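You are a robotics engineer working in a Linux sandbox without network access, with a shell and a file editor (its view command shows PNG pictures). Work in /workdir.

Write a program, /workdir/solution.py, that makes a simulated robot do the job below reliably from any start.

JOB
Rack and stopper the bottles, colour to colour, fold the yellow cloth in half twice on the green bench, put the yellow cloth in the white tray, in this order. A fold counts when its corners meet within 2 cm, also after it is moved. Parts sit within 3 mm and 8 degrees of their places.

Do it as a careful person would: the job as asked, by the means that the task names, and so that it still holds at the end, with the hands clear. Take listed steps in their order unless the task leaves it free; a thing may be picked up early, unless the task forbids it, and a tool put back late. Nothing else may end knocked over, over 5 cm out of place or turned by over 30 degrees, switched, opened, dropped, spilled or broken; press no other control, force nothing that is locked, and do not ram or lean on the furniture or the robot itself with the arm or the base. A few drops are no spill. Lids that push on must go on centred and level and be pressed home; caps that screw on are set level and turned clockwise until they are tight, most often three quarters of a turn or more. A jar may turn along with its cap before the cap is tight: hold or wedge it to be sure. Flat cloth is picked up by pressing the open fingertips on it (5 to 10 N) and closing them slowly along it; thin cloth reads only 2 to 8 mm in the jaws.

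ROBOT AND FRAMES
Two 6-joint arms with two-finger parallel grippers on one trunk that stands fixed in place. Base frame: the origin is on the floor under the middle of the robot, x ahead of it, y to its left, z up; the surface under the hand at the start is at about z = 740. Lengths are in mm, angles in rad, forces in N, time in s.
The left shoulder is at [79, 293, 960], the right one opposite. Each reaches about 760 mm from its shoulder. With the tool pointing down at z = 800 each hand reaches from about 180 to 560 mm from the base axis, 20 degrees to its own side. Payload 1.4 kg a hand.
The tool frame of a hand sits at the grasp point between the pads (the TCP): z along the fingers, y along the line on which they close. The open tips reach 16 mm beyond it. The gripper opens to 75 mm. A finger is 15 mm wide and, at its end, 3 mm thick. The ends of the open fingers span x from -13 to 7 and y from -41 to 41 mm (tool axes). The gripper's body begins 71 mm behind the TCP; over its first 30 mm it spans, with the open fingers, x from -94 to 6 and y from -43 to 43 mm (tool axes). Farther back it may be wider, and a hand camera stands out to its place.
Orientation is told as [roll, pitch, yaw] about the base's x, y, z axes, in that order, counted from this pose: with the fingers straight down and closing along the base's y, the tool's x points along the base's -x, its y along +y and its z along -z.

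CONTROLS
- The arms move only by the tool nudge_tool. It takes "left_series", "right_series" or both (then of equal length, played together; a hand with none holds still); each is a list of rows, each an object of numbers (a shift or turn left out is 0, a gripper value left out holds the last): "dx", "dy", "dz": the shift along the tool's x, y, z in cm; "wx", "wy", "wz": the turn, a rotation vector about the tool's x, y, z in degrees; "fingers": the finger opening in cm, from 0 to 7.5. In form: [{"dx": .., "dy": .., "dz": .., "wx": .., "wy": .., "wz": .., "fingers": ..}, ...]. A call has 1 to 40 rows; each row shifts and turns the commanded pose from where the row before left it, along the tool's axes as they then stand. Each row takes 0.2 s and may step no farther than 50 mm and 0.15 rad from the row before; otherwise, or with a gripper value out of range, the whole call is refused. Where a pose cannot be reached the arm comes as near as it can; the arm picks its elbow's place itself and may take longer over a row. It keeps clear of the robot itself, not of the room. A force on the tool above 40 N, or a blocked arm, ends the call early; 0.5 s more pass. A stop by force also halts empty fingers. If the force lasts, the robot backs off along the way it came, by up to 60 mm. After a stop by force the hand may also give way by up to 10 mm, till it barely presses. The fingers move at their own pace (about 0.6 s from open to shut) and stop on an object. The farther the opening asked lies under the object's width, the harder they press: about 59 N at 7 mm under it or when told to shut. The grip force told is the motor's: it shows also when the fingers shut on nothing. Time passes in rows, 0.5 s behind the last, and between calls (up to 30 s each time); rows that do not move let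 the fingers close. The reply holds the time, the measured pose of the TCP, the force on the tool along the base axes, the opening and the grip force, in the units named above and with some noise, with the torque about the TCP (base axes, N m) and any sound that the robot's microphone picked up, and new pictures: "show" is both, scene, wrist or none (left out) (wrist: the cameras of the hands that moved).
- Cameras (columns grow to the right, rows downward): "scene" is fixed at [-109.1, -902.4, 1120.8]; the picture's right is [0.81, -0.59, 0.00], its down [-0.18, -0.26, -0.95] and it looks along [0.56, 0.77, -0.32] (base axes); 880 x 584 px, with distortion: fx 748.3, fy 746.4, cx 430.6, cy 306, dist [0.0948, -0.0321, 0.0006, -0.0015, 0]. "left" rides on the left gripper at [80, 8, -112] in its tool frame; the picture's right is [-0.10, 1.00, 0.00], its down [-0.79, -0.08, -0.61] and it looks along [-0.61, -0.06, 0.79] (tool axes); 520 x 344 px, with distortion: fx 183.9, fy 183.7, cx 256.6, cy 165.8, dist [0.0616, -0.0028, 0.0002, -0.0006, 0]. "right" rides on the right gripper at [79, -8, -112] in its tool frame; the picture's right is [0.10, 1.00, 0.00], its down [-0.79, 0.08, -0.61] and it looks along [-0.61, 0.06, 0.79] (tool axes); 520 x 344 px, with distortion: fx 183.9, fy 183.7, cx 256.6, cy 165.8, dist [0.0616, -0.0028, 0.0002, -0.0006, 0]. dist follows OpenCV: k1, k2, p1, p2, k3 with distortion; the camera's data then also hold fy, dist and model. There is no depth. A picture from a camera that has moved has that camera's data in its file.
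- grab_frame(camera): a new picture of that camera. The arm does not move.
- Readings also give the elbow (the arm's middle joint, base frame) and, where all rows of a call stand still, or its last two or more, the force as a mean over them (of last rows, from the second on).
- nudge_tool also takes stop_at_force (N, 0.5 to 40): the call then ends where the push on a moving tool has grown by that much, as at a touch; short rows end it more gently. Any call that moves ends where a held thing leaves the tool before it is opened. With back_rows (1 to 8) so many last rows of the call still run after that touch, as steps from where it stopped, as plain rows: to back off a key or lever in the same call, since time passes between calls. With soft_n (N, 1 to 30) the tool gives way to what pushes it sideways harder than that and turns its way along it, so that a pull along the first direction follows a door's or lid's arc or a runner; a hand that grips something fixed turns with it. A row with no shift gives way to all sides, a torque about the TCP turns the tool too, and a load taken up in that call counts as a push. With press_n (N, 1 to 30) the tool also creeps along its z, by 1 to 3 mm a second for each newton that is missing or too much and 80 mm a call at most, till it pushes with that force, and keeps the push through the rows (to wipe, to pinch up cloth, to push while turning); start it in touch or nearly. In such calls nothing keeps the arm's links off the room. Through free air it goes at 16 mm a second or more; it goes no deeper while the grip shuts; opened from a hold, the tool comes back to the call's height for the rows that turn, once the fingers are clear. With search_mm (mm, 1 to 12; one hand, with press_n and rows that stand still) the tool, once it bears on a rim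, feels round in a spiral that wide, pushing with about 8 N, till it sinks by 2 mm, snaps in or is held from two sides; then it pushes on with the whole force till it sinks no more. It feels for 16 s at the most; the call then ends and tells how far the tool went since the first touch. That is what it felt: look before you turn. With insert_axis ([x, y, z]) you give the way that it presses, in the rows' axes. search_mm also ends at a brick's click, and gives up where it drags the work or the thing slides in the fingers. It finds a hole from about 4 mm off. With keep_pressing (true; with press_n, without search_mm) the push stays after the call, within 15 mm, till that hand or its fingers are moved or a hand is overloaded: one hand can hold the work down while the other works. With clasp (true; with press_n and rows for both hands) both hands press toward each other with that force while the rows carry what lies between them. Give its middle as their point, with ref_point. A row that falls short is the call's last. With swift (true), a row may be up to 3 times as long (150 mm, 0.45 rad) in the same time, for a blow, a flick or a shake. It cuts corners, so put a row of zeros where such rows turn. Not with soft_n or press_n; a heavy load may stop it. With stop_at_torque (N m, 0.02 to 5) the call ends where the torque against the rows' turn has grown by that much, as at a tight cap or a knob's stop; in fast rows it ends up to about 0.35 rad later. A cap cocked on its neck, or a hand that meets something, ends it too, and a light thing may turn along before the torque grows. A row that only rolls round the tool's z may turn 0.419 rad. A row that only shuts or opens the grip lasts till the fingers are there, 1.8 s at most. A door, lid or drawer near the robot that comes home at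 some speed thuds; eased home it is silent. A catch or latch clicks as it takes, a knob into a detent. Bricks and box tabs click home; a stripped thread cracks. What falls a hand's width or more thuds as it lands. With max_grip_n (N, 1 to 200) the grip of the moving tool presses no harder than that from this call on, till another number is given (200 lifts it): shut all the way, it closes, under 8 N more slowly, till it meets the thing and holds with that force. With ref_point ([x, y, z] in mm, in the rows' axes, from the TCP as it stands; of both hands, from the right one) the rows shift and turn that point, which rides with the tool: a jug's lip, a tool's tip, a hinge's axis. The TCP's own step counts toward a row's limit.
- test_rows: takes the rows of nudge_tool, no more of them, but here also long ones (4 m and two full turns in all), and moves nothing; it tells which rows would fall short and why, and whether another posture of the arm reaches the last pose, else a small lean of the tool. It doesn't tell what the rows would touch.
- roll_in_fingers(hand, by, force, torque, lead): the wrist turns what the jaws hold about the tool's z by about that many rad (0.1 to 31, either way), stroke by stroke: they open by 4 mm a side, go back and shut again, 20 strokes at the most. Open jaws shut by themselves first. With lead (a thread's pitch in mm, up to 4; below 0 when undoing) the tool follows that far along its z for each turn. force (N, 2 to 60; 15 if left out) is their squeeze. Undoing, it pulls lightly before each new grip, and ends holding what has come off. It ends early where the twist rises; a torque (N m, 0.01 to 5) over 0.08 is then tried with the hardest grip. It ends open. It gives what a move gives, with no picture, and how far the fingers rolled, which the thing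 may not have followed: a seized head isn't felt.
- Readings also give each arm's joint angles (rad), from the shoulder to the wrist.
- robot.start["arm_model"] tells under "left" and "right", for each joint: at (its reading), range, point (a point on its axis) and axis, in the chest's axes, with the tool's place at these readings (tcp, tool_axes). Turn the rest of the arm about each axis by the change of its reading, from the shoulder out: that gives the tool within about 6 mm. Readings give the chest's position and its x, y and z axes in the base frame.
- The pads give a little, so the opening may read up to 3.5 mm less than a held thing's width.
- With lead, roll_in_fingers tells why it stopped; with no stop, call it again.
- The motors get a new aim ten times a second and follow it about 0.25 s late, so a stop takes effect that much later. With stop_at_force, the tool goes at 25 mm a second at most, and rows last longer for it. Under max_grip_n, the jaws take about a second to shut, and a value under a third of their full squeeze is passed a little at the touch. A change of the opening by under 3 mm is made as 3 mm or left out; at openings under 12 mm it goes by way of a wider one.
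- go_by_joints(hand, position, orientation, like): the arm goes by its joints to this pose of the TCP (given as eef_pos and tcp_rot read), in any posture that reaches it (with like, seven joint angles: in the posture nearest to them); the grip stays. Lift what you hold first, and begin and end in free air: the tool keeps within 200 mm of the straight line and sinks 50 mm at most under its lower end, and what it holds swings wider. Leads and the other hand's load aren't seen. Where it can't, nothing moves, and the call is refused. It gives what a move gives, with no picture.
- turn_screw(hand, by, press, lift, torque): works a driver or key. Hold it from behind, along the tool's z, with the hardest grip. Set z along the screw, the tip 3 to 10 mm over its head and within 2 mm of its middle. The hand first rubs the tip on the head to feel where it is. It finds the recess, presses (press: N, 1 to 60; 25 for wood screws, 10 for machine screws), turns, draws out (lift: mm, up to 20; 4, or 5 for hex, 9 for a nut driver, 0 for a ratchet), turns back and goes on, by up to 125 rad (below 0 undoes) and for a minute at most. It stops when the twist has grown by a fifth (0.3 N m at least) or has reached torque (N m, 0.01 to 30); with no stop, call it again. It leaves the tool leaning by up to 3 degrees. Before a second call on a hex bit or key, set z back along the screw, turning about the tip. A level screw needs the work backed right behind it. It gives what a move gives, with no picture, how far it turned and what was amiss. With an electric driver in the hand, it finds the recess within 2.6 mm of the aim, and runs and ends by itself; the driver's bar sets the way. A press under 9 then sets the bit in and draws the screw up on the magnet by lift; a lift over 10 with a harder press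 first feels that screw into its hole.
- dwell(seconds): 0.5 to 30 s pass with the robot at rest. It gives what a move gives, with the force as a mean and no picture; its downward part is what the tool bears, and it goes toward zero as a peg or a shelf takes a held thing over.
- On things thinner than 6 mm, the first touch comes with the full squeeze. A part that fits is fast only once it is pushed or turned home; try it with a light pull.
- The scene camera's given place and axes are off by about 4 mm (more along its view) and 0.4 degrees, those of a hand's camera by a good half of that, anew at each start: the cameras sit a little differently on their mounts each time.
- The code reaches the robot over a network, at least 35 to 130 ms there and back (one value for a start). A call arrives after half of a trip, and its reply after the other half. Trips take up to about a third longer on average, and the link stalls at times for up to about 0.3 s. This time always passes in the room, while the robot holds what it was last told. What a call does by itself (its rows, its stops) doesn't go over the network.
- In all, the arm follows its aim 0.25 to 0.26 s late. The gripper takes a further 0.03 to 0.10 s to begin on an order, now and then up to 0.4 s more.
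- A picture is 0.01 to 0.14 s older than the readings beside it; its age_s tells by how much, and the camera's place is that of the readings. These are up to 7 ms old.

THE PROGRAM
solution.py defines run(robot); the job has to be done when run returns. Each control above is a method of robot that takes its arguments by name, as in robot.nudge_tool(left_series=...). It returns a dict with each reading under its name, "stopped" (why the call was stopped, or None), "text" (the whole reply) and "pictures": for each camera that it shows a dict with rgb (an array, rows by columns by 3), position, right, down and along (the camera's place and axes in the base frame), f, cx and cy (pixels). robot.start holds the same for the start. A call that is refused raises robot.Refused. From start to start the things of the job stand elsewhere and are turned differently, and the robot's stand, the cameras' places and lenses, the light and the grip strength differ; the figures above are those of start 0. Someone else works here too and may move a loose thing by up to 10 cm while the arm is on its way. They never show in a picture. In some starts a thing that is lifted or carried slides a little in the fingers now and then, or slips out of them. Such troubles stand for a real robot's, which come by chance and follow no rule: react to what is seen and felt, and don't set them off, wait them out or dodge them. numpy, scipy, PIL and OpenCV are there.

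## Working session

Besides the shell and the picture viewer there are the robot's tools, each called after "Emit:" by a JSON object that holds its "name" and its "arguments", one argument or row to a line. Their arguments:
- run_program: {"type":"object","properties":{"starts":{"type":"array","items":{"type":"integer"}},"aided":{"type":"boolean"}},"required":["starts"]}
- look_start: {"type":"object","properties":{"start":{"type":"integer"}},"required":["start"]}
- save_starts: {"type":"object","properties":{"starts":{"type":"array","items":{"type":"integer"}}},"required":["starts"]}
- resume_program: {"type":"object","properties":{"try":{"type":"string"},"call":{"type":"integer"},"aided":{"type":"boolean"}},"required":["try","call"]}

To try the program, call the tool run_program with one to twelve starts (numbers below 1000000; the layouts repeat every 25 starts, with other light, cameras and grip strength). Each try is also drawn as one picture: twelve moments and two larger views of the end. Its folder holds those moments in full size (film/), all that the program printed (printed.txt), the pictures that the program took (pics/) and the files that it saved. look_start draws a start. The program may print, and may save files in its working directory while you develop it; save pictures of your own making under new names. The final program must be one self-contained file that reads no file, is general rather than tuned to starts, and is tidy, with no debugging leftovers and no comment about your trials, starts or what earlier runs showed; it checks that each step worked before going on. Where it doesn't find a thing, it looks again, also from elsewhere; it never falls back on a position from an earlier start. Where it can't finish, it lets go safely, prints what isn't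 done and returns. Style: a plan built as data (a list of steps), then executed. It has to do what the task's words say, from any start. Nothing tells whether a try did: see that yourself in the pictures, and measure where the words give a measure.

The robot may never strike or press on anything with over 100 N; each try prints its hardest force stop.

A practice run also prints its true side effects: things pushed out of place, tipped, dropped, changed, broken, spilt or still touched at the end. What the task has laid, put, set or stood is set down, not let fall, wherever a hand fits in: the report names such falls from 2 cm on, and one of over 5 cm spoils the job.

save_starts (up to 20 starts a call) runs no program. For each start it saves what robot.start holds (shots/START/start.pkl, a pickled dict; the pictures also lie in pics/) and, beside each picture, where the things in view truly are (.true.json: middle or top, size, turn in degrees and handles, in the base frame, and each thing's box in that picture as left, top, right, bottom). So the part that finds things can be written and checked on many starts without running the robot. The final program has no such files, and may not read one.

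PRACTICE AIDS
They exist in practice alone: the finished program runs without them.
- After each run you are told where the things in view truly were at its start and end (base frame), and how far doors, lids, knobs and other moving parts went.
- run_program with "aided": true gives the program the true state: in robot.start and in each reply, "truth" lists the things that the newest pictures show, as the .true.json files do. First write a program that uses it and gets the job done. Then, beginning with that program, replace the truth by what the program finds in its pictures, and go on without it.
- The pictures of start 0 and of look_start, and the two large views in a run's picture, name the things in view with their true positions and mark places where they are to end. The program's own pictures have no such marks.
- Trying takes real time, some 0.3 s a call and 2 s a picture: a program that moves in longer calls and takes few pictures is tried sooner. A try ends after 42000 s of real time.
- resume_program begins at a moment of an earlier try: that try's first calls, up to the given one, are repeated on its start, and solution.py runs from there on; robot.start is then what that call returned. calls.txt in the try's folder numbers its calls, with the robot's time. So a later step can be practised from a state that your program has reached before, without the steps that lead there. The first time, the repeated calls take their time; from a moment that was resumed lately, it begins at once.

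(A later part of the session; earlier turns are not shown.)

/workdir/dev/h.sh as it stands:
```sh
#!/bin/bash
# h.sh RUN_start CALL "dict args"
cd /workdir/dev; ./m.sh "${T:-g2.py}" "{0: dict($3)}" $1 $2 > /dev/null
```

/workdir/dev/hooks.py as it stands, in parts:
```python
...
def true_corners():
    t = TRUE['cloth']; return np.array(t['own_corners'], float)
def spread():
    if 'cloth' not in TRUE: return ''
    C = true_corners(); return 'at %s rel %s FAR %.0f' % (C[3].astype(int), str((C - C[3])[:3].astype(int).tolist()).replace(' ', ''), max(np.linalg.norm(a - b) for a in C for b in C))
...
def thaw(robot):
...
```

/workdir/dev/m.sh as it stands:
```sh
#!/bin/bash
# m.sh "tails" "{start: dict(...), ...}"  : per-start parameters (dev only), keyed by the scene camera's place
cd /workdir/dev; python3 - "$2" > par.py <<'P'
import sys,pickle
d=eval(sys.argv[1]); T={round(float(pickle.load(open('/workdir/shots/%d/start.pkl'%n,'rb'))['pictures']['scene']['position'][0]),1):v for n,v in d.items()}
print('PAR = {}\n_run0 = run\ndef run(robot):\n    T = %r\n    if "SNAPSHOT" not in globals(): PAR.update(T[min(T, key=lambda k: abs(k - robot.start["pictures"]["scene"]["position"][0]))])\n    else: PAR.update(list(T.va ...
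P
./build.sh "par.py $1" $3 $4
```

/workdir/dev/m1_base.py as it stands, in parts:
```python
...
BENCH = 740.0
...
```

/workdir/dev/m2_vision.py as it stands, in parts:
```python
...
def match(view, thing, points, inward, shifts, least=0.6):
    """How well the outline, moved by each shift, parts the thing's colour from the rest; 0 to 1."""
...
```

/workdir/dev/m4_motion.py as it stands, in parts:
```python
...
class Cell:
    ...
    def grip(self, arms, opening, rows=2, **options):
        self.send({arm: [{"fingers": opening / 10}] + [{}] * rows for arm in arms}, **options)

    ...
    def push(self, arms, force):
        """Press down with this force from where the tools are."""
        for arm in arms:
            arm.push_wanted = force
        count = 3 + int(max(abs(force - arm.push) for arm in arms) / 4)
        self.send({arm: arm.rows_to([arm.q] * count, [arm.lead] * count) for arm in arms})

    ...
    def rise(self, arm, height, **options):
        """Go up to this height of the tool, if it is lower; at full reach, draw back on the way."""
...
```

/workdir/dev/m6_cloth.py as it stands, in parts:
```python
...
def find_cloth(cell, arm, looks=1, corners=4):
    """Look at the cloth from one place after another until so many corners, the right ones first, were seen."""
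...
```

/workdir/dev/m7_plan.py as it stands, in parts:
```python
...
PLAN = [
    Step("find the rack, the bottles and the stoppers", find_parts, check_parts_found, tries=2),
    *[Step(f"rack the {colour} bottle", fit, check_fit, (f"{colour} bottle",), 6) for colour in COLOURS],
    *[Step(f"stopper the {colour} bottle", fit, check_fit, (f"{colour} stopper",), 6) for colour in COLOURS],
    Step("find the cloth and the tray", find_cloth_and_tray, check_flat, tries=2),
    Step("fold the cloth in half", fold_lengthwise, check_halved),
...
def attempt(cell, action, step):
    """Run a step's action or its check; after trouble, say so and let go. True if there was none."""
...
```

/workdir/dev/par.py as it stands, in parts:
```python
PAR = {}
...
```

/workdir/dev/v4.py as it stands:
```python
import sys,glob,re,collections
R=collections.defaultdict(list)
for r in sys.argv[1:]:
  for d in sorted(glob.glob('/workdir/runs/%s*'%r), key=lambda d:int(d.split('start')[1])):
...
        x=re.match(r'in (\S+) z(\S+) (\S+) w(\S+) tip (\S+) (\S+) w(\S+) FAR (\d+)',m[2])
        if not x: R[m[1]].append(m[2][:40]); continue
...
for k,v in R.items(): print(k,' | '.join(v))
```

Emit:
{"name": "run_program", "arguments": {
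  "starts": [0,1,2,3,4,5,6,7,8,9,10,11],
  "aided": true
}}

```text
start 0: the program ran to its end; ended at 447 s after 204 calls; force stops 0; side effects: none; picture: runs/098_start0/film.png
truly, at the start (base frame, mm): bottle rack middle [440.0, 160.0, 753.0], turned -90.0 degrees; red density bottle middle [638.0, 95.0, 783.0], turned -90.0 degrees; red stopper middle [569.0, 167.0, 765.0], turned -90.0 degrees; blue density bottle middle [639.0, 239.0, 783.0], turned -90.0 degrees; blue stopper middle [568.0, 95.0, 765.0], turned -90.0 degrees; black density bottle middle [639.0, 167.0, 783.0], turned -90.0 degrees; black stopper middle [569.0, 239.0, 765.0], turned -90.0 degrees; yellow cloth middle [514.0, -160.0, 741.0], its own corners [[367.0, -326.0, 741.0], [664.0, -329.0, 742.0], [662.0, 10.0, 741.0], [364.0, 6.0, 746.0]], 100% lying open; green bench top [520.0, -160.0, 740.0], turned -90.0 degrees; cloth tray top [510.0, -490.0, 744.0], turned -90.0 degrees; bottle tray middle [609.0, 167.0, 748.0], turned -90.0 degrees; white tray middle [510.0, -490.0, 752.0], turned -90.0 degrees; density bottle leaflet middle [785.0, -198.0, 873.0], turned -95.0 degrees
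truly, at the end (base frame, mm): bottle rack middle [440.0, 160.0, 753.0], turned -90.0 degrees; red density bottle middle [638.0, 95.0, 783.0], turned -90.0 degrees; red stopper middle [569.0, 167.0, 765.0], turned -90.0 degrees; blue density bottle middle [639.0, 239.0, 783.0], turned -90.0 degrees; blue stopper middle [568.0, 95.0, 765.0], turned -90.0 degrees; black density bottle middle [639.0, 167.0, 783.0], turned -90.0 degrees; black stopper middle [569.0, 239.0, 765.0], turned -90.0 degrees; yellow cloth middle [368.0, -222.0, 744.0], its own corners [[458.0, -158.0, 743.0], [458.0, -163.0, 741.0], [445.0, -150.0, 746.0], [444.0, -151.0, 744.0]], 27% lying open; green bench top [520.0, -160.0, 740.0], turned -90.0 degrees; cloth tray top [510.0, -490.0, 744.0], turned -90.0 degrees; white tray middle [510.0, -490.0, 752.0], turned -90.0 degrees; density bottle leaflet middle [785.0, -198.0, 873.0], turned -95.0 degrees

start 1: the program ran to its end; ended at 319 s after 148 calls; force stops 0; side effects: none; picture: runs/098_start1/film.png
truly, at the start (base frame, mm): bottle rack middle [440.0, 310.0, 753.0], turned -90.0 degrees; red density bottle middle [626.0, 237.0, 783.0], turned -90.0 degrees; red stopper middle [556.0, 309.0, 765.0], turned -90.0 degrees; blue density bottle middle [626.0, 381.0, 783.0], turned -90.0 degrees; blue stopper middle [556.0, 237.0, 765.0], turned -90.0 degrees; black density bottle middle [626.0, 309.0, 783.0], turned -90.0 degrees; black stopper middle [556.0, 381.0, 765.0], turned -90.0 degrees; yellow cloth middle [514.0, -10.0, 741.0], its own corners [[367.0, -176.0, 741.0], [664.0, -179.0, 742.0], [662.0, 160.0, 741.0], [364.0, 156.0, 746.0]], 100% lying open; green bench top [520.0, -10.0, 740.0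], turned -90.0 degrees; cloth tray top [510.0, -340.0, 744.0], turned -90.0 degrees; white tray middle [510.0, -340.0, 752.0], turned -90.0 degrees
truly, at the end (base frame, mm): bottle rack middle [440.0, 310.0, 753.0], turned -90.0 degrees; red density bottle middle [626.0, 237.0, 783.0], turned -90.0 degrees; red stopper middle [556.0, 309.0, 765.0], turned -90.0 degrees; blue density bottle middle [626.0, 381.0, 783.0], turned -90.0 degrees; blue stopper middle [556.0, 237.0, 765.0], turned -90.0 degrees; black density bottle middle [626.0, 309.0, 783.0], turned -90.0 degrees; black stopper middle [556.0, 381.0, 765.0], turned -90.0 degrees; yellow cloth middle [377.0, -75.0, 753.0], its own corners [[456.0, -9.0, 743.0], [465.0, -17.0, 741.0], [402.0, -1.0, 746.0], [429.0, -1.0, 744.0]], 22% lying open; green bench top [520.0, -10.0, 740.0], turned -90.0 degrees; cloth tray top [510.0, -340.0, 744.0], turned -90.0 degrees; white tray middle [510.0, -340.0, 752.0], turned -90.0 degrees

start 2: the program ran to its end; ended at 461 s after 206 calls; force stops 0; side effects: none; picture: runs/098_start2/film.png
truly, at the start (base frame, mm): bottle rack middle [440.0, 260.0, 753.0], turned -90.0 degrees; red density bottle middle [637.0, 177.0, 783.0], turned -90.0 degrees; red stopper middle [568.0, 249.0, 765.0], turned -90.0 degrees; blue density bottle middle [638.0, 321.0, 783.0], turned -90.0 degrees; blue stopper middle [567.0, 177.0, 765.0], turned -90.0 degrees; black density bottle middle [638.0, 249.0, 783.0], turned -90.0 degrees; black stopper middle [568.0, 321.0, 765.0], turned -90.0 degrees; yellow cloth middle [514.0, -60.0, 741.0], its own corners [[367.0, -226.0, 741.0], [664.0, -229.0, 742.0], [662.0, 110.0, 741.0], [364.0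, 106.0, 746.0]], 100% lying open; green bench top [520.0, -60.0, 740.0], turned -90.0 degrees; cloth tray top [510.0, -390.0, 744.0], turned -90.0 degrees; white tray middle [510.0, -390.0, 752.0], turned -90.0 degrees
truly, at the end (base frame, mm): bottle rack middle [440.0, 260.0, 753.0], turned -90.0 degrees; red density bottle middle [637.0, 177.0, 783.0], turned -90.0 degrees; red stopper middle [568.0, 249.0, 765.0], turned -90.0 degrees; blue density bottle middle [638.0, 321.0, 783.0], turned -90.0 degrees; blue stopper middle [567.0, 177.0, 765.0], turned -90.0 degrees; black density bottle middle [638.0, 249.0, 783.0], turned -90.0 degrees; black stopper middle [568.0, 321.0, 765.0], turned -90.0 degrees; yellow cloth middle [374.0, -109.0, 744.0], its own corners [[475.0, -66.0, 743.0], [477.0, -70.0, 741.0], [461.0, -51.0, 744.0], [458.0, -51.0, 743.0]], 28% lying open; green bench top [520.0, -60.0, 740.0], turned -90.0 degrees; cloth tray top [510.0, -390.0, 744.0], turned -90.0 degrees; white tray middle [510.0, -390.0, 752.0], turned -90.0 degrees; density bottle leaflet middle [793.0, -115.0, 873.0], turned -89.0 degrees

start 3: the program ran to its end; ended at 467 s after 210 calls; force stops 0; side effects: none; picture: runs/098_start3/film.png
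truly, at the start (base frame, mm): bottle rack middle [440.0, 210.0, 753.0], turned -90.0 degrees; red density bottle middle [641.0, 131.0, 783.0], turned -86.0 degrees; red stopper middle [566.0, 198.0, 765.0], turned -86.0 degrees; blue density bottle middle [631.0, 275.0, 783.0], turned -86.0 degrees; blue stopper middle [571.0, 126.0, 765.0], turned -86.0 degrees; black density bottle middle [636.0, 203.0, 783.0], turned -86.0 degrees; black stopper middle [561.0, 270.0, 765.0], turned -86.0 degrees; yellow cloth middle [514.0, -110.0, 741.0], its own corners [[367.0, -276.0, 741.0], [664.0, -279.0, 742.0], [662.0, 60.0, 741.0], [364.0, 56.0, 746.0]], 100% lying open; green bench top [520.0, -110.0, 740.0], turned -90.0 degrees; cloth tray top [510.0, -440.0, 744.0], turned -90.0 degrees
truly, at the end (base frame, mm): bottle rack middle [440.0, 210.0, 753.0], turned -90.0 degrees; red density bottle middle [641.0, 131.0, 783.0], turned -86.0 degrees; red stopper middle [566.0, 198.0, 765.0], turned -86.0 degrees; blue density bottle middle [631.0, 275.0, 783.0], turned -86.0 degrees; blue stopper middle [571.0, 126.0, 765.0], turned -86.0 degrees; black density bottle middle [636.0, 203.0, 783.0], turned -86.0 degrees; black stopper middle [561.0, 270.0, 765.0], turned -86.0 degrees; yellow cloth middle [362.0, -171.0, 747.0], its own corners [[425.0, -84.0, 743.0], [433.0, -87.0, 741.0], [451.0, -119.0, 742.0], [450.0, -120.0, 741.0]], 26% lying open; green bench top [520.0, -110.0, 740.0], turned -90.0 degrees; cloth tray top [510.0, -440.0, 744.0], turned -90.0 degrees; white tray middle [510.0, -440.0, 752.0], turned -90.0 degrees; density bottle leaflet middle [805.0, -110.0, 873.0], turned -90.0 degrees

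start 4: the program ran to its end; ended at 461 s after 212 calls; force stops 0; side effects: none; picture: runs/098_start4/film.png
truly, at the start (base frame, mm): bottle rack middle [440.0, 260.0, 753.0], turned -90.0 degrees; red density bottle middle [624.0, 176.0, 783.0], turned -89.0 degrees; red stopper middle [553.0, 247.0, 765.0], turned -89.0 degrees; blue density bottle middle [622.0, 320.0, 783.0], turned -89.0 degrees; blue stopper middle [554.0, 175.0, 765.0], turned -89.0 degrees; black density bottle middle [623.0, 248.0, 783.0], turned -89.0 degrees; black stopper middle [552.0, 319.0, 765.0], turned -89.0 degrees; yellow cloth middle [514.0, -60.0, 741.0], its own corners [[367.0, -226.0, 741.0], [664.0, -229.0, 742.0], [662.0, 110.0, 741.0], [364.0, 106.0, 746.0]], 100% lying open; green bench top [520.0, -60.0, 740.0], turned -90.0 degrees; cloth tray top [510.0, -390.0, 744.0], turned -90.0 degrees
truly, at the end (base frame, mm): bottle rack middle [440.0, 260.0, 753.0], turned -90.0 degrees; red density bottle middle [624.0, 176.0, 783.0], turned -89.0 degrees; red stopper middle [553.0, 247.0, 765.0], turned -89.0 degrees; blue density bottle middle [622.0, 320.0, 783.0], turned -89.0 degrees; blue stopper middle [554.0, 175.0, 765.0], turned -89.0 degrees; black density bottle middle [623.0, 248.0, 783.0], turned -89.0 degrees; black stopper middle [552.0, 319.0, 765.0], turned -89.0 degrees; yellow cloth middle [365.0, -124.0, 744.0], its own corners [[451.0, -55.0, 743.0], [451.0, -66.0, 741.0], [445.0, -54.0, 746.0], [442.0, -53.0, 744.0]], 27% lying open; green bench top [520.0, -60.0, 740.0], turned -90.0 degrees; cloth tray top [510.0, -390.0, 744.0], turned -90.0 degrees; white tray middle [510.0, -390.0, 752.0], turned -90.0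 degrees; density bottle leaflet middle [788.0, -33.0, 873.0], turned -89.0 degrees

start 5: the program ran to its end; ended at 466 s after 214 calls; force stops 0; side effects: none; picture: runs/098_start5/film.png
truly, at the start (base frame, mm): bottle rack middle [440.0, 360.0, 753.0], turned -90.0 degrees; red density bottle middle [620.0, 288.0, 783.0], turned -90.0 degrees; red stopper middle [550.0, 360.0, 765.0], turned -90.0 degrees; blue density bottle middle [620.0, 432.0, 783.0], turned -90.0 degrees; blue stopper middle [550.0, 288.0, 765.0], turned -90.0 degrees; black density bottle middle [620.0, 360.0, 783.0], turned -90.0 degrees; black stopper middle [550.0, 432.0, 765.0], turned -90.0 degrees; yellow cloth middle [514.0, 40.0, 741.0], its own corners [[367.0, -126.0, 741.0], [664.0, -129.0, 742.0], [662.0, 210.0, 741.0], [364.0, 206.0, 746.0]], 100% lying open; green bench top [520.0, 40.0, 740.0], turned -90.0 degrees; cloth tray top [510.0, -290.0, 744.0], turned -90.0 degrees; white tray middle [510.0, -290.0, 752.0], turned -90.0 degrees
truly, at the end (base frame, mm): bottle rack middle [440.0, 360.0, 753.0], turned -90.0 degrees; red density bottle middle [620.0, 288.0, 783.0], turned -90.0 degrees; red stopper middle [550.0, 360.0, 765.0], turned -90.0 degrees; blue density bottle middle [620.0, 432.0, 783.0], turned -90.0 degrees; blue stopper middle [550.0, 288.0, 765.0], turned -90.0 degrees; black density bottle middle [620.0, 360.0, 783.0], turned -90.0 degrees; black stopper middle [550.0, 432.0, 765.0], turned -90.0 degrees; yellow cloth middle [366.0, -35.0, 747.0], its own corners [[453.0, 33.0, 741.0], [424.0, 39.0, 741.0], [441.0, 35.0, 744.0], [439.0, 35.0, 743.0]], 26% lying open; green bench top [520.0, 40.0, 740.0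], turned -90.0 degrees; cloth tray top [510.0, -290.0, 744.0], turned -90.0 degrees; white tray middle [510.0, -290.0, 752.0], turned -90.0 degrees; density bottle leaflet middle [784.0, -31.0, 873.0], turned -89.0 degrees; bottle tray middle [590.0, 360.0, 748.0], turned -90.0 degrees

start 6: the program ran to its end; ended at 463 s after 212 calls; force stops 0; side effects: none; picture: runs/098_start6/film.png
truly, at the start (base frame, mm): bottle rack middle [440.0, 310.0, 753.0], turned -90.0 degrees; red density bottle middle [626.0, 231.0, 783.0], turned -89.0 degrees; red stopper middle [555.0, 303.0, 765.0], turned -89.0 degrees; blue density bottle middle [624.0, 375.0, 783.0], turned -89.0 degrees; blue stopper middle [556.0, 231.0, 765.0], turned -89.0 degrees; black density bottle middle [625.0, 303.0, 783.0], turned -89.0 degrees; black stopper middle [554.0, 375.0, 765.0], turned -89.0 degrees; yellow cloth middle [514.0, -10.0, 741.0], its own corners [[367.0, -176.0, 741.0], [664.0, -179.0, 742.0], [662.0, 160.0, 741.0], [364.0, 156.0, 746.0]], 100% lying open; green bench top [520.0, -10.0, 740.0], turned -90.0 degrees; cloth tray top [510.0, -340.0, 744.0], turned -90.0 degrees; white tray middle [510.0, -340.0, 752.0], turned -90.0 degrees
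truly, at the end (base frame, mm): bottle rack middle [440.0, 310.0, 753.0], turned -90.0 degrees; red density bottle middle [626.0, 231.0, 783.0], turned -89.0 degrees; red stopper middle [555.0, 303.0, 765.0], turned -89.0 degrees; blue density bottle middle [624.0, 375.0, 783.0], turned -89.0 degrees; blue stopper middle [556.0, 231.0, 765.0], turned -89.0 degrees; black density bottle middle [625.0, 303.0, 783.0], turned -89.0 degrees; black stopper middle [554.0, 375.0, 765.0], turned -89.0 degrees; yellow cloth middle [367.0, -83.0, 751.0], its own corners [[436.0, -10.0, 742.0], [432.0, -20.0, 741.0], [435.0, -7.0, 742.0], [420.0, -3.0, 741.0]], 22% lying open; green bench top [520.0, -10.0, 740.0], turned -90.0 degrees; cloth tray top [510.0, -340.0, 744.0], turned -90.0 degrees; white tray middle [510.0, -340.0, 752.0], turned -90.0 degrees; density bottle leaflet middle [794.0, 33.0, 873.0], turned -89.0 degrees

start 7: the program ran to its end; ended at 202 s after 111 calls; force stops 0; side effects: none; picture: runs/098_start7/film.png
truly, at the start (base frame, mm): bottle rack middle [440.0, 360.0, 753.0], turned -90.0 degrees; red density bottle middle [622.0, 281.0, 783.0], turned -92.0 degrees; red stopper middle [554.0, 355.0, 765.0], turned -92.0 degrees; blue density bottle middle [626.0, 425.0, 783.0], turned -92.0 degrees; blue stopper middle [552.0, 284.0, 765.0], turned -92.0 degrees; black density bottle middle [624.0, 353.0, 783.0], turned -92.0 degrees; black stopper middle [556.0, 427.0, 765.0], turned -92.0 degrees; yellow cloth middle [514.0, 40.0, 741.0], its own corners [[367.0, -126.0, 741.0], [664.0, -129.0, 742.0], [662.0, 210.0, 741.0], [364.0, 206.0, 746.0]], 100% lying open; green bench top [520.0, 40.0, 740.0], turned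 -90.0 degrees; cloth tray top [510.0, -290.0, 744.0], turned -90.0 degrees; white tray middle [510.0, -290.0, 752.0], turned -90.0 degrees
truly, at the end (base frame, mm): bottle rack middle [440.0, 360.0, 753.0], turned -90.0 degrees; red density bottle middle [622.0, 281.0, 783.0], turned -92.0 degrees; red stopper middle [554.0, 355.0, 765.0], turned -92.0 degrees; blue density bottle middle [626.0, 425.0, 783.0], turned -92.0 degrees; blue stopper middle [552.0, 284.0, 765.0], turned -92.0 degrees; black density bottle middle [624.0, 353.0, 783.0], turned -92.0 degrees; black stopper middle [556.0, 427.0, 765.0], turned -92.0 degrees; yellow cloth middle [392.0, -25.0, 745.0], its own corners [[486.0, 16.0, 743.0], [493.0, 9.0, 741.0], [490.0, 20.0, 745.0], [487.0, 21.0, 743.0]], 26% lying open; green bench top [520.0, 40.0, 740.0], turned -90.0 degrees; cloth tray top [510.0, -290.0, 744.0], turned -90.0 degrees; white tray middle [510.0, -290.0, 752.0], turned -90.0 degrees; bottle tray middle [594.0, 354.0, 748.0], turned -92.0 degrees

start 8: the program ran to its end; ended at 483 s after 218 calls; force stops 0; side effects: none; picture: runs/098_start8/film.png
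truly, at the start (base frame, mm): bottle rack middle [440.0, 210.0, 753.0], turned -90.0 degrees; red density bottle middle [632.0, 119.0, 783.0], turned -90.0 degrees; red stopper middle [562.0, 191.0, 765.0], turned -90.0 degrees; blue density bottle middle [631.0, 263.0, 783.0], turned -90.0 degrees; blue stopper middle [562.0, 119.0, 765.0], turned -90.0 degrees; black density bottle middle [632.0, 191.0, 783.0], turned -90.0 degrees; black stopper middle [561.0, 263.0, 765.0], turned -90.0 degrees; yellow cloth middle [514.0, -110.0, 741.0], its own corners [[367.0, -276.0, 741.0], [664.0, -279.0, 742.0], [662.0, 60.0, 741.0], [364.0, 56.0, 746.0]], 100% lying open; green bench top [520.0, -110.0, 740.0], turned -90.0 degrees; cloth tray top [510.0, -440.0, 744.0], turned -90.0 degrees
truly, at the end (base frame, mm): bottle rack middle [440.0, 210.0, 753.0], turned -90.0 degrees; red density bottle middle [632.0, 119.0, 783.0], turned -90.0 degrees; red stopper middle [562.0, 191.0, 765.0], turned -90.0 degrees; blue density bottle middle [631.0, 263.0, 783.0], turned -90.0 degrees; blue stopper middle [562.0, 119.0, 765.0], turned -90.0 degrees; black density bottle middle [632.0, 191.0, 783.0], turned -90.0 degrees; black stopper middle [561.0, 263.0, 765.0], turned -90.0 degrees; yellow cloth middle [362.0, -181.0, 750.0], its own corners [[431.0, -101.0, 741.0], [425.0, -119.0, 741.0], [430.0, -102.0, 744.0], [428.0, -99.0, 742.0]], 24% lying open; green bench top [520.0, -110.0, 740.0], turned -90.0 degrees; cloth tray top [510.0, -440.0, 744.0], turned -90.0 degrees; white tray middle [510.0, -440.0, 752.0], turned -90.0 degrees; density bottle leaflet middle [800.0, -125.0, 873.0], turned -88.0 degrees

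start 9: the program ran to its end; ended at 489 s after 231 calls; force stops 0; side effects: none; picture: runs/098_start9/film.png
truly, at the start (base frame, mm): bottle rack middle [440.0, 310.0, 753.0], turned -90.0 degrees; red density bottle middle [639.0, 221.0, 783.0], turned -87.0 degrees; red stopper middle [565.0, 289.0, 765.0], turned -87.0 degrees; blue density bottle middle [631.0, 365.0, 783.0], turned -87.0 degrees; blue stopper middle [569.0, 217.0, 765.0], turned -87.0 degrees; black density bottle middle [635.0, 293.0, 783.0], turned -87.0 degrees; black stopper middle [561.0, 361.0, 765.0], turned -87.0 degrees; yellow cloth middle [514.0, -10.0, 741.0], its own corners [[367.0, -176.0, 741.0], [664.0, -179.0, 742.0], [662.0, 160.0, 741.0], [364.0, 156.0, 746.0]], 100% lying open; green bench top [520.0, -10.0, 740.0], turned -90.0 degrees; cloth tray top [510.0, -340.0, 744.0], turned -90.0 degrees
truly, at the end (base frame, mm): bottle rack middle [440.0, 310.0, 753.0], turned -90.0 degrees; red density bottle middle [639.0, 221.0, 783.0], turned -87.0 degrees; red stopper middle [565.0, 289.0, 765.0], turned -87.0 degrees; blue density bottle middle [631.0, 365.0, 783.0], turned -87.0 degrees; blue stopper middle [569.0, 217.0, 765.0], turned -87.0 degrees; black density bottle middle [635.0, 293.0, 783.0], turned -87.0 degrees; black stopper middle [561.0, 361.0, 765.0], turned -87.0 degrees; yellow cloth middle [362.0, -83.0, 751.0], its own corners [[440.0, -18.0, 741.0], [420.0, -29.0, 741.0], [439.0, -13.0, 743.0], [435.0, -14.0, 741.0]], 25% lying open; green bench top [520.0, -10.0, 740.0], turned -90.0 degrees; cloth tray top [510.0, -340.0, 744.0], turned -90.0 degrees; white tray middle [510.0, -340.0, 752.0], turned -90.0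 degrees; density bottle leaflet middle [805.0, -10.0, 873.0], turned -90.0 degrees

start 10: the program ran to its end; ended at 464 s after 212 calls; force stops 0; side effects: none; picture: runs/098_start10/film.png
truly, at the start (base frame, mm): bottle rack middle [440.0, 260.0, 753.0], turned -90.0 degrees; red density bottle middle [639.0, 187.0, 783.0], turned -89.0 degrees; red stopper middle [567.0, 257.0, 765.0], turned -89.0 degrees; blue density bottle middle [635.0, 331.0, 783.0], turned -89.0 degrees; blue stopper middle [569.0, 185.0, 765.0], turned -89.0 degrees; black density bottle middle [637.0, 259.0, 783.0], turned -89.0 degrees; black stopper middle [565.0, 329.0, 765.0], turned -89.0 degrees; yellow cloth middle [514.0, -60.0, 741.0], its own corners [[367.0, -226.0, 741.0], [664.0, -229.0, 742.0], [662.0, 110.0, 741.0], [364.0, 106.0, 746.0]], 100% lying open; green bench top [520.0, -60.0, 740.0], turned -90.0 degrees; cloth tray top [510.0, -390.0, 744.0], turned -90.0 degrees; white tray middle [510.0, -390.0, 752.0], turned -90.0 degrees
truly, at the end (base frame, mm): bottle rack middle [440.0, 260.0, 753.0], turned -90.0 degrees; red density bottle middle [639.0, 187.0, 783.0], turned -89.0 degrees; red stopper middle [567.0, 257.0, 765.0], turned -89.0 degrees; blue density bottle middle [635.0, 331.0, 783.0], turned -89.0 degrees; blue stopper middle [569.0, 185.0, 765.0], turned -89.0 degrees; black density bottle middle [637.0, 259.0, 783.0], turned -89.0 degrees; black stopper middle [565.0, 329.0, 765.0], turned -89.0 degrees; yellow cloth middle [361.0, -143.0, 752.0], its own corners [[435.0, -67.0, 741.0], [399.0, -71.0, 741.0], [424.0, -80.0, 745.0], [425.0, -82.0, 744.0]], 23% lying open; green bench top [520.0, -60.0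, 740.0], turned -90.0 degrees; cloth tray top [510.0, -390.0, 744.0], turned -90.0 degrees; white tray middle [510.0, -390.0, 752.0], turned -90.0 degrees; density bottle leaflet middle [798.0, -44.0, 873.0], turned -90.0 degrees

start 11: the program ran to its end; ended at 458 s after 206 calls; force stops 0; side effects: none; picture: runs/098_start11/film.png
truly, at the start (base frame, mm): bottle rack middle [440.0, 260.0, 753.0], turned -90.0 degrees; red density bottle middle [630.0, 167.0, 783.0], turned -89.0 degrees; red stopper middle [559.0, 238.0, 765.0], turned -89.0 degrees; blue density bottle middle [627.0, 311.0, 783.0], turned -89.0 degrees; blue stopper middle [560.0, 166.0, 765.0], turned -89.0 degrees; black density bottle middle [629.0, 239.0, 783.0], turned -89.0 degrees; black stopper middle [557.0, 310.0, 765.0], turned -89.0 degrees; yellow cloth middle [514.0, -60.0, 741.0], its own corners [[367.0, -226.0, 741.0], [664.0, -229.0, 742.0], [662.0, 110.0, 741.0], [364.0, 106.0, 746.0]], 100% lying open; green bench top [520.0, -60.0, 740.0], turned -90.0 degrees; cloth tray top [510.0, -390.0, 744.0], turned -90.0 degrees
truly, at the end (base frame, mm): bottle rack middle [440.0, 260.0, 753.0], turned -90.0 degrees; red density bottle middle [630.0, 167.0, 783.0], turned -89.0 degrees; red stopper middle [559.0, 238.0, 765.0], turned -89.0 degrees; blue density bottle middle [627.0, 311.0, 783.0], turned -89.0 degrees; blue stopper middle [560.0, 166.0, 765.0], turned -89.0 degrees; black density bottle middle [629.0, 239.0, 783.0], turned -89.0 degrees; black stopper middle [557.0, 310.0, 765.0], turned -89.0 degrees; yellow cloth middle [373.0, -125.0, 747.0], its own corners [[457.0, -47.0, 741.0], [449.0, -83.0, 741.0], [457.0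, -77.0, 748.0], [450.0, -71.0, 745.0]], 27% lying open; green bench top [520.0, -60.0, 740.0], turned -90.0 degrees; cloth tray top [510.0, -390.0, 744.0], turned -90.0 degrees; white tray middle [510.0, -390.0, 752.0], turned -90.0 degrees; density bottle leaflet middle [798.0, -60.0, 873.0], turned -91.0 degrees
```

```bash
cd /workdir/dev; ./c.sh 098; python3 v4.py 098
```

```text
098/0 | {k:0} | f1 R4,-2 L3,0 | in36,4 | p 10,21/9,22 w4.6 | Q 14 [0,-8],[4,-12],[1,1] h-19
098/1 | {k:1} | f1 R5,-3 L3,-1 | in36,4 | p 10,22/10,23 w3.3 | Q 13 [-3,-1],[4,-12],[2,-2] h-20 |  fold the cloth in half again: the cloth does not lie folded in four.
098/2 | {k:2} | f1 R6,-2 L3,0 | in36,4 | p 10,22/10,23 w3.6 | Q 11 [-2,-4],[4,-7],[1,3] h-19
098/3 | {k:3} | f1 R7,-1 L2,1 | in36,2 | p 10,22/10,24 w3.6 | Q 8 [-6,0],[-1,-4],[1,2] h-19
098/4 | {k:4} | f1 R6,-2 L4,0 | in36,2 | p 10,22/10,22 w4.3 | Q 11 [-3,-3],[2,-7],[1,3] h-19
098/5 | {k:5} | f1 R4,-3 L3,0 | in36,2 | p 18,25/18,27 w3.6 | Q 14 [-1,-5],[3,-10],[2,3] h-20
098/6 | {k:6} | f1 R7,-2 L2,0 | in36,6 | p 10,21/10,22 w3.2 | Q 8 [-4,-1],[2,-6],[1,1] h-17
098/7 | {k:7} | f1 R6,-1 L4,0 | in33,0 | p 30,31/31,34 w3.8 | Q 14 [-1,-5],[6,-12],[3,-1] h-24 |  fold the cloth in half again: the cloth does not lie folded in four.
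098/8 | {k:8} | f1 R4,-2 L3,0 | in34,4 | p 10,21/10,22 w3.9 | Q 13 [-2,-5],[2,-9],[1,3] h-19
098/9 | {k:9} | f1 R7,-2 L3,1 | in33,2 | p 12,22/12,24 w3.4 | Q 10 [0,-4],[5,-8],[2,1] h-16
098/10 | {k:10} | f1 R2,-3 L2,-2 | in34,0 | p 10,22/10,22 w6.6 | Q 11 [-3,-3],[0,-7],[1,3] h-20
098/11 | {k:11} | f1 R2,-3 L3,-1 | in37,1 | p 8,22/9,23 w5.6 | Q 37 [20,-22],[23,-28],[2,3] h-14
base 0.0 in2 z17 t5,10 w2.9:2>1,2,5 | 2.4 in1 z24 t7,11 w4.3:5>1,5,4 | 3.3 in6 z5 t6,10 w3.2:4>6,11,6 | 4.2 in2 z17 t6,9 w3.7:8>3,1,1 | 5.1 in2 z17 t6,9 w3.6:7>1,3,4 | 6.0 in2 z15 t4,9 w3.6:4>0,2,4 | 8.4 in3 z17 t9,13 w3.4:5>2,15,1 | 9.3 in3 z17 t0,5 w6.2:4>10,25,1 | 10.2 in11 z7 t7,10 w5.6:1>1,10,5 | 11.1 in7 z7 t5,9 w4.0:12>6,14,9
roll48 0.1 in2 z16 t3,6 w2.9:2>1,7,7 | 1.0 in4 z18 t2,7 w3.0:1>5,8,11 | 2.5 in1 z18 t1,5 w4.1:0>1,9,12 | 3.4 in4 z17 t3,8 w3.4:1>6,8,4 | 4.3 in2 z17 t2,6 w3.1:1>3,5,4 | 5.2 in2 z17 t-0,5 w3.2:1>1,2,3 | 6.1 in2 z16 t3,7 w2.5:1>8,16,12 | 8.5 in4 z16 t-0,5 w2.9:0>7,8,2 | 9.4 in6 z16 t5,10 w3.7:4>7,7,6 | 10.3 in5 z20 t3,8 w3.8:2>7,26,5 | 11.2 in4 z1 t3,8 w2.8:1>9,4,4
deep14 0.2 in8 z17 t5,10 w4.0:8>3,4,4 | 1.1 in9 z18 t6,9 w4.0:7>1,9,8 | 2.0 in9 z17 t4,6 w4.8:6>1,7,9 | 3.5 in10 z17 t8,11 w3.7:4>3,9,7 | 4.4 in9 z20 t2,7 w6.8:7>6,6,6 | 5.3 in8 z18 t7,9 w4.4:6>2,5,5 | 6.2 in8 z1 t6,11 w3.6:8>3,4,2 | 8.0 in10 z18 t5,8 w4.2:7>2,8,9 | 9.5 in10 z17 t8,9 w4.0:1>3,53,5 | 10.4 in10 z20 t4,7 w7.2:4>1,11,13 | 11.3 in13 z1 t6,11 w3.2:1>10,17,7
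deep3 0.3 in-3 z17 t3,7 w3.6:2>1,4,4 | 1.2 in-1 z15 t4,8 w5.6:26>30,28,19 | 2.1 in-4 z17 t4,9 w3.8:4>1,1,3 | 3.0 in-1 z16 t7,9 w3.6:10>2,7,9 | 4.5 in-2 z18 t4,9 w3.4:1>2,6,4 | 5.4 in-1 z23 t6,8 w4.2:4>1,32,5 | 6.3 in-4 z17 t9,11 w3.2:6>3,5,4 | 8.1 in-3 z19 t5,10 w3.8:3>3,6,6 | 9.0 in-1 z17 t6,10 w3.2:1>3,7,8 | 10.5 in-1 z20 t5,8 w6.9:4>4,8,3 | 11.4 in1 z1 t7,12 w3.2:4>13,18,7
up8 0.4 in3 z22 t3,14 w4.0:4>2,4,1 | 2.2 in4 z17 t7,12 w4.1:6>4,5,4 | 3.1 in6 z17 t6,13 w3.7:16>12,3,11 | 4.0 in6 z17 t3,11 w3.4:5>3,6,7 | 5.5 in5 z17 t-0,12 w4.1:4>2,6,5 | 6.4 in3 z18 t4,14 w3.6:4>9,9,8 | 8.2 in4 z18 t2,12 w8.7:9>11,6,8 | 9.1 in5 z17 t1,14 w3.4:8>2,3,4 | 10.0 in9 z17 t3,12 w3.7:8>7,5,7 | 11.5 in10 z1 t6,15 w2.4:23>15,21,42
r45adv 0.5 in-0 z17 t9,5 w3.1:2>2,2,0 | 2.3 in-1 z17 t9,5 w3.6:0>2,3,3 | 3.2 in4 z12 t9,8 w2.6:4>4,18,21 | 4.1 in1 z17 t9,7 w3.1:0>3,6,7 | 5.0 in1 z17 t10,8 w3.1:1>1,11,12 | 6.5 in-1 z17 t10,9 w3.6:1>3,4,1 | 8.3 in2 z1 t11,9 w2.9:7>2,8,4 | 9.2 in1 z17 t9,6 w3.4:1>1,4,4 | 10.1 in5 z14 t11,6 w3.0:12>6,15,12 | 11.0 in6 z12 t13,11 w4.0:3>1,21,7
```

```bash
cd /workdir/dev; cat > v4.py <<'E'
import sys,glob,re,collections
R=collections.defaultdict(list)
for r in sys.argv[1:]:
  for d in sorted(glob.glob('/workdir/runs/%s*'%r), key=lambda d:int(d.split('start')[1])):
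    t=open(d+'/printed.txt').read(); Q=re.findall(r'RESULT quarter.*FAR (\d+)',t)
    for k,m in enumerate(re.finditer(r'RESULT VAR (\S+) (.*)',t)):
        x=re.match(r'in (\S+) z(\S+) (\S+) w(\S+) tip (\S+) (\S+) w(\S+) FAR (\d+)',m[2])
        if not x: R[m[1]].append(m[2][:40]); continue
        if int(Q[k])<=20: R[m[1]].append('%s.%d %s>%s%s'%(d.split('start')[1],k,Q[k],x[8],' '+x[6] if int(x[8])>17 else ''))
for k,v in R.items(): print(k,' | '.join(v))
E
python3 v4.py 098; for s in 1 7; do grep -B7 "does not lie folded" ../runs/098_start$s/printed.txt | grep -v CLOTH | cut -c1-200; done; grep -A14 "RESULT pinch 2" ../runs/098_start11/printed.txt | cut -c1-150
```

```text
base 0.0 14>13 | 4.2 20>19 [[0,-3],[1,0],[1,0]] | 5.1 20>21 [[1,0],[3,1],[3,3]] | 6.0 8>10
roll48 0.1 13>19 [[-1,1],[7,-2],[7,-2]] | 1.0 13>17 | 2.5 19>27 [[1,-1],[5,-7],[4,-11]] | 4.3 19>23 [[1,3],[5,0],[4,-1]] | 6.1 10>24 [[8,-1],[10,-13],[10,-7]] | 8.5 19>20 [[-6,4],[6,-5],[1,-2]]
deep14 0.2 19>18 [[1,-3],[3,2],[2,4]] | 1.1 17>12 | 2.0 11>16 | 8.0 13>17
deep3 0.3 18>21 [[0,1],[0,-4],[2,-3]] | 1.2 12>65 [[-30,-3],[24,-15],[17,-9]] | 2.1 16>18 [[-1,1],[1,0],[2,2]] | 3.0 8>10 | 6.3 20>17 | 8.1 17>22 [[0,3],[6,1],[6,2]] | 9.0 10>18 [[-1,3],[6,-3],[8,-1]]
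r45adv 0.5 17>19 [[-1,2],[1,-2],[0,0]] | 4.1 14>20 [[0,3],[6,-2],[7,-2]] | 5.0 14>20 [[-1,1],[11,-1],[12,-3]] | 9.2 19>22 [[1,0],[3,-2],[3,-2]] | 10.1 8>25 [[0,-6],[-4,14],[-1,12]]
up8 2.2 18>21 [[2,-3],[4,-3],[4,-1]] | 3.1 10>21 [[8,-9],[-3,1],[-7,9]] | 4.0 11>14 | 6.4 17>24 [[8,-3],[8,-4],[8,-1]] | 9.1 18>19 [[1,-2],[1,-3],[3,-2]] | 10.0 11>8
#145 315s move<find_cloth:1378<check_quartered:1425 R[ 342.2 -109.7  933.2] t22 w11.6 F[-3. -2. -0.] 
#146 316s look_both<look:982<find_cloth:1379 R[ 342.3 -109.7  933.3] t22 w11.6 F[-4. -1. -1.] 
   seen XXXXXXXXXX *[ 376 -165   12] *[ 439 -170   12] *[459 -17   7] [284 -21   7] corr [ 0.2 -0.5  0.5] [ 0.  -0.1  0.2] 
#147 318s move<find_cloth:1378<check_quartered:1425 R[ 270.9 -175.7  931.2] t21 w11.6 F[4. 2. 2.] 
#148 319s look_both<look:982<find_cloth:1379 R[ 271.1 -175.8  931.2] t21 w11.6 F[2. 3. 0.] 
   seen XXXXXXXXXX *[ 372 -161   16] [ 439 -170   12] *[459 -17   6] *[280 -21  15] corr [ 0.7  1.  -0.5] [0.2 0.  0.2] 
RESULT quarter [0] -7.6127580093181155 at [429  -1 744] rel [[27,-8,-1],[36,-16,-3],[-27,0,2]] FAR 65
Trying to fold the cloth in half again: the cloth does not lie folded in four.
#108 198s move<find_cloth:1378<check_quartered:1425 R[341.4 -65.6 928.1] t22 w11.7 F[-1.  2. -0.] 
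#109 199s look_both<look:982<find_cloth:1379 R[341.5 -65.7 928. ] t22 w11.7 F[-2. -1. -1.] 
   seen XXXXXXXXXX [284 -72  12] *[ 426 -134   13] *[488  19   5] - corr [-0.1 -0.3  0.3] [-0.  -0.1  0.2] 
#110 201s move<find_cloth:1378<check_quartered:1425 R[ 267.7 -143.9  935.1] t21 w11.7 F[2. 4. 1.] 
#111 202s look_both<look:982<find_cloth:1379 R[ 267.8 -144.   935. ] t22 w11.7 F[2. 2. 1.] 
   seen XXXXXXXXXX *[284 -72  14] [ 427 -135   13] *[488  19   5] - corr [-0.2  1.8 -0.6] [0.1 0.1 0.2] 
RESULT quarter [0] -23.617499164499662 at [487  21 743] rel [[-1,-5,0],[6,-12,-2],[3,-1,2]] FAR 14
Trying to fold the cloth in half again: the cloth does not lie folded in four.
RESULT pinch 2 [[0]] 5.6 10 true [[7, 18], [8, 20], [10, -26], [10, -25]]
#68 124s push<lay_across:1553<lay_across:1883 R[390.  -58.5 761.1] t10 w2.8 F[-0. -1.  2.] 
   CLOTH [[431, -208, 741], [434, -209, 744], [439, 84, 742], [436, 86, 741]] 
#69 132s trace<lay_across:1566<lay_across:1883 R[386.1  91.  942.2] t27 w2.8 F[6. 8. 2.] 
   CLOTH [[476, 122, 801], [472, 112, 797], [475, 122, 799], [455, 110, 778]] 
#70 141s trace<lay_across:1566<lay_across:1883 R[ 392.8 -199.9  773.2] t33 w2.4 F[-6.  0.  1.] 
   CLOTH [[480, -80, 742], [483, -86, 741], [463, -54, 743], [461, -58, 741]] 
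#71 142s trace<lay_across:1566<lay_across:1883 R[ 391.2 -204.5  769. ] t34 w2.4 F[-3.  1.  3.] 
   CLOTH [[480, -80, 742], [483, -86, 741], [461, -55, 743], [460, -58, 741]] 
#72 148s grip<lay_across:1567<lay_across:1883 R[ 391.7 -204.8  769. ] t34 w24.4 F[-2.  1.  1.] 
   CLOTH [[480, -80, 742], [483, -86, 741], [462, -55, 743], [460, -58, 741]] 
#73 151s move<rise:1014<lay_across:1570 R[ 392.2 -204.5  864.5] t34 w24.4 F[ 0.  1. -3.] 
#74 152s move<rise:1014<find_cloth:1372 R[ 391.9 -204.3  908.9] t34 w24.4 F[-2.  1. -2.] 
#75 154s move<find_cloth:1378<check_quartered:1425 R[ 335.3 -171.9  932.6] t21 w12.4 F[4. 1. 0.] 
#76 155s look_both<look:982<find_cloth:1379 R[ 335.3 -171.8  932.6] t21 w12.4 F[3. 1. 1.] 
```

```bash
cd /workdir/dev; grep -n "cloth" m2_vision.py m3_world.py | head -40; sed -n '/def cloth_rim/,/^def \|^class /p' m2_vision.py
```

```text
m2_vision.py:124:    def cloth_rim(self, height=BENCH + 2):
m2_vision.py:125:        """The rim of the yellow patches on the bench, and where it is the cloth's own and not cut off."""
m2_vision.py:138:    def cloth_corner(self, rim, own, diagonal):
m2_vision.py:139:        """The pixel of the cloth's corner that lies farthest along this diagonal; None if it is not in sight."""
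m3_world.py:31:        self.cloth_edge = self.cloth_rim = self.flat_size = None
m3_world.py:32:        self.forget_cloth()
m3_world.py:235:    def forget_cloth(self, heights=(2, 2, 2, 2)):
m3_world.py:236:        """The cloth has been handled: its corners lie elsewhere, about this high over the bench."""
m3_world.py:242:    def cloth(self):
m3_world.py:243:        """The x and y of the cloth's corners: near right, far right, far left, near left."""
m3_world.py:247:    def cloth_known(self):
m3_world.py:251:        """Take in the corners of the cloth that the picture shows; if it was moved, start anew."""
m3_world.py:252:        rim, own = view.cloth_rim()
m3_world.py:255:            pixel = view.cloth_corner(rim, own, diagonal) if len(rim) else None
m3_world.py:269:                    self.forget_cloth([each.rest for each in self.corners])
    def cloth_rim(self, height=BENCH + 2):
        """The rim of the yellow patches on the bench, and where it is the cloth's own and not cut off."""
        patch = cv2.morphologyEx(((self.shares["yellow"] > 0.5) & (self.hidden == 0)).astype(np.uint8),
                                 cv2.MORPH_OPEN, np.ones((2, 2)))
        blind = cv2.dilate(self.hidden, np.ones((7, 7)), borderValue=1)
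        points, own = [np.zeros((0, 3))], [np.zeros(0, bool)]
        for contour in cv2.findContours(patch, cv2.RETR_EXTERNAL, cv2.CHAIN_APPROX_NONE)[0]:
            if cv2.contourArea(contour) > 150:
                rim = self.on_plane(contour[:, 0], height)
                if np.mean(in_work_area(rim)) > 0.8:
                    points.append(rim)
                    own.append(blind[contour[:, 0, 1], contour[:, 0, 0]] == 0)
        return np.vstack(points), np.concatenate(own)

    def cloth_corner(self, rim, own, diagonal):
        """The pixel of the cloth's corner that lies farthest along this diagonal; None if it is not in sight."""
        tip = rim[np.argmax(rim[:, :2] @ diagonal)]
        distance = np.linalg.norm(rim - tip, axis=1)
        if not own[distance < 15].all() or np.linalg.norm(tip - self.eye) > 3.5 * (self.eye[2] - BENCH):
            return None
        across, normals, offsets = np.cross(UP, np.r_[diagonal, 0]), [], []
        for side in (-1, 1):
            leg = rim[own & (distance > 10) & (distance < 40) & (side * (rim - tip) @ across > 0)]
            if len(leg) < 4:
                return None
            along = unit(np.mean(leg - tip, axis=0))
            points, inward = tip + np.arange(6, 40, 2)[:, None] * along, side * np.cross(UP, along)
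            pixels, sides, good = self.edges("yellow", points, np.tile(inward, (len(points), 1)), 3)
            good &= sample(self.shares["green"], pixels - 4 * sides) > 0.4
            if good.sum() < 7:
                return None
            found = self.on_plane(pixels[good], tip[2])[:, :2].astype(np.float32)
            dx, dy, x, y = cv2.fitLine(found, cv2.DIST_HUBER, 0, 0.01, 0.01).ravel()
            normals.append([-dy, dx])
            offsets.append(dx * y - dy * x)
        if abs(np.linalg.det(normals)) < 0.7:
            return None
        corner = np.r_[np.linalg.solve(normals, offsets), tip[2]]
        return self.project(corner) if np.linalg.norm(corner - tip) < 12 else None


# ---------------------------------------------------------------- things

RING_OUTER, RING_INNER, RING_FLOOR, RING_TOP = 28.8, 23.35, 10.0, 26.0
BOTTLE_RADIUS, BAND_LOW, BAND_HIGH, BOTTLE_SHOULDER, BOTTLE_TOP, NECK_RADIUS = 22.3, 20.0, 30.1, 42.0, 78.0, 8.5
HEAD_RADIUS, HEAD_LOW, HEAD_HIGH, STOPPER_TOP = 8.25, 13.4, 28.2, 42.0
TRAY_HALF, TRAY_RIM, TRAY_FLOOR = np.array([135.0, 120.0]), 24.0, 4.0
DIAGONALS = {"near right": (-1, -1), "far right": (1, -1), "far left": (1, 1), "near left": (-1, 1)}


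class Thing:
```

```bash
cd /workdir/dev; cat > w.py <<'E'
import sys,glob,re,numpy as np
for r in sys.argv[1:]:
  for d in sorted(glob.glob('/workdir/runs/%s*'%r), key=lambda d:int(d.split('start')[1])):
    t=open(d+'/printed.txt').read(); i=t.find('RESULT pinch 2')
    if i<0: continue
    u=t[i:]; u=u[:u.find('RESULT quarter')] if 'RESULT quarter' in u else u
    w=re.findall(r'#(\d+) .* R\[(.*?)\] t\d+ w(\S+)',u)[:4]; C=re.findall(r'CLOTH (\[\[.*?\]\])',u)
    hang=(np.array(eval(C[1]))-np.array(w[1][1].split(),float)).round().astype(int).tolist() if len(C)>1 and len(w)>1 else ''
    q=re.search(r'RESULT quarter.*FAR (\d+)',t) or re.search(r'RESULT VAR.*FAR (\d+)',t)
    print(d[-12:].split('/')[-1].replace('_start','/'),'#%d'%(int(w[0][0])-2) if w else '',re.search(r'\]\] (\S+)',u)[1],[x[2] for x in w[:3]],str(hang).replace(' ',''),q and q[1])
E
python3 w.py 089 098 | tr -d "'"
```

```text
089/25 #72 3.0 [3.0, 3.0, 3.0] [[83,-164,-194],[86,-166,-196],[82,-150,-194],[81,-150,-196]] 15
089/26 #76 5.5 [3.4, 3.1, 3.1] [[81,-8,-148],[82,-19,-148],[85,6,-138],[80,1,-146]] 10
089/27 #64 5.8 [5.5, 3.6, 3.6] [[96,-168,-196],[101,-172,-196],[100,-167,-192],[99,-167,-194]] 8
089/28 #70 3.1 [3.1, 3.1, 3.1] [[80,-160,-197],[84,-162,-198],[82,-156,-194],[81,-154,-196]] 9
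089/30 #84 2.1 [2.1, 2.1, 2.1] [[58,-186,-193],[66,-145,-192],[121,-179,-193],[17,-34,-193]] 179
089/31 #64 5.3 [5.3, 3.4, 3.4] [[90,-163,-195],[97,-169,-196],[98,-164,-192],[96,-164,-193]] 9
089/32 #86 6.4 [6.2, 6.0, 6.0] [[68,-149,-195],[75,-154,-196],[83,-155,-194],[81,-154,-196]] 15
089/33 #66 3.6 [3.6, 3.4, 3.4] [[86,-164,-198],[48,-185,-198],[92,-165,-197],[89,-161,-197]] 48
089/34 #66 4.2 [4.2, 4.0, 4.0] [[65,-152,-195],[75,-160,-197],[76,-158,-194],[72,-156,-195]] 12
089/35 #70 5.1 [4.6, 4.1, 4.2] [[89,-6,-146],[90,-14,-146],[91,-8,-132],[85,-2,-148]] 10
089/37 #66 3.6 [3.6, 3.3, 3.3] [[89,-165,-199],[53,-185,-199],[95,-166,-198],[94,-164,-198]] 48
089/39 #72 5.9 [3.4, 3.2, 3.2] [[82,-5,-147],[84,-15,-147],[84,-1,-137],[78,-1,-148]] 10
098/0 #64 4.6 [4.4, 4.2, 4.2] [[94,-164,-201],[98,-168,-202],[95,-154,-199],[94,-156,-200]] 14
098/1 #66 3.3 [3.3, 3.3, 3.3] [[88,-160,-191],[96,-172,-192],[94,-162,-188],[92,-160,-189]] 13
098/2 #66 3.6 [3.6, 3.4, 3.4] [[88,-166,-195],[94,-170,-196],[92,-160,-192],[91,-162,-193]] 11
098/3 #64 3.6 [3.6, 3.2, 3.2] [[86,-162,-200],[91,-166,-201],[93,-162,-197],[92,-164,-198]] 8
098/4 #64 4.3 [4.3, 4.0, 4.0] [[94,-162,-198],[99,-166,-199],[99,-158,-195],[98,-160,-196]] 11
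098/5 #66 3.6 [3.6, 3.6, 3.6] [[92,-164,-200],[96,-169,-202],[96,-157,-198],[94,-160,-199]] 14
098/6 #72 3.2 [3.2, 3.2, 3.2] [[84,-161,-202],[91,-165,-203],[90,-159,-199],[88,-160,-200]] 8
098/7 #96 3.8 [3.7, 3.7, 3.7] [[89,1,-147],[97,-11,-140],[100,-7,-125],[78,8,-153]] 14
098/8 #78 3.9 [3.9, 3.8, 3.8] [[93,-167,-202],[98,-171,-203],[97,-161,-199],[96,-164,-200]] 13
098/9 #78 3.4 [3.4, 3.3, 3.3] [[84,-158,-205],[89,-163,-207],[87,-155,-203],[84,-155,-205]] 10
098/10 #66 6.6 [6.2, 3.4, 3.4] [[83,-163,-199],[86,-167,-200],[87,-158,-196],[86,-160,-198]] 11
098/11 #66 5.6 [2.8, 2.8, 2.4] [[90,31,-141],[86,21,-145],[89,31,-143],[69,19,-164]] 37
```

```bash
cd /workdir/dev; cat > g9.py <<'E'
_shut1 = _shut0
def _shut0(cell, arms):
    if len(arms) == 1 and PAR.get('mid') and not DONE:
        DONE.append(1); t0 = true_corners()
        cell.grip(arms, PAR['mid'], rows=PAR.get('rows', 1), max_grip_n=200); d = true_corners() - t0
        print('RESULT stage', cell.right.width, 'low %.0f top %.0f' % ((d[0, 1] - d[3, 1]) / 2, (d[1, 1] - d[2, 1]) / 2))
        cell.push(arms, PAR.get('light', 1))
    _shut1(cell, arms)
DONE = []
def main(robot):
    cell = thaw(robot); arm = cell.right
    globals().update(PAR)
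    cell.push([arm], 0); cell.rise(arm, BENCH + 100, step=12); find_cloth(cell, arm)
    attempt(cell, fold_across, PLAN[9]); print('RESULT VAR', PAR, arm.width, spread().split('rel ')[1])
E
cat > l2.sh <<'E'
#!/bin/bash
d=$(ls -d /workdir/runs/* | tail -1); grep "RESULT [Vps]\|Error\|Trouble\|TROUBLE" $d/printed.txt | cut -c8-150; python3 w.py $(basename $d) | tr -d "'"
E
chmod +x l2.sh; T=g9.py ./h.sh 089_start30 84 "DOUBLE_PINCH=56,mid=24"
```

```text
(no output)
```

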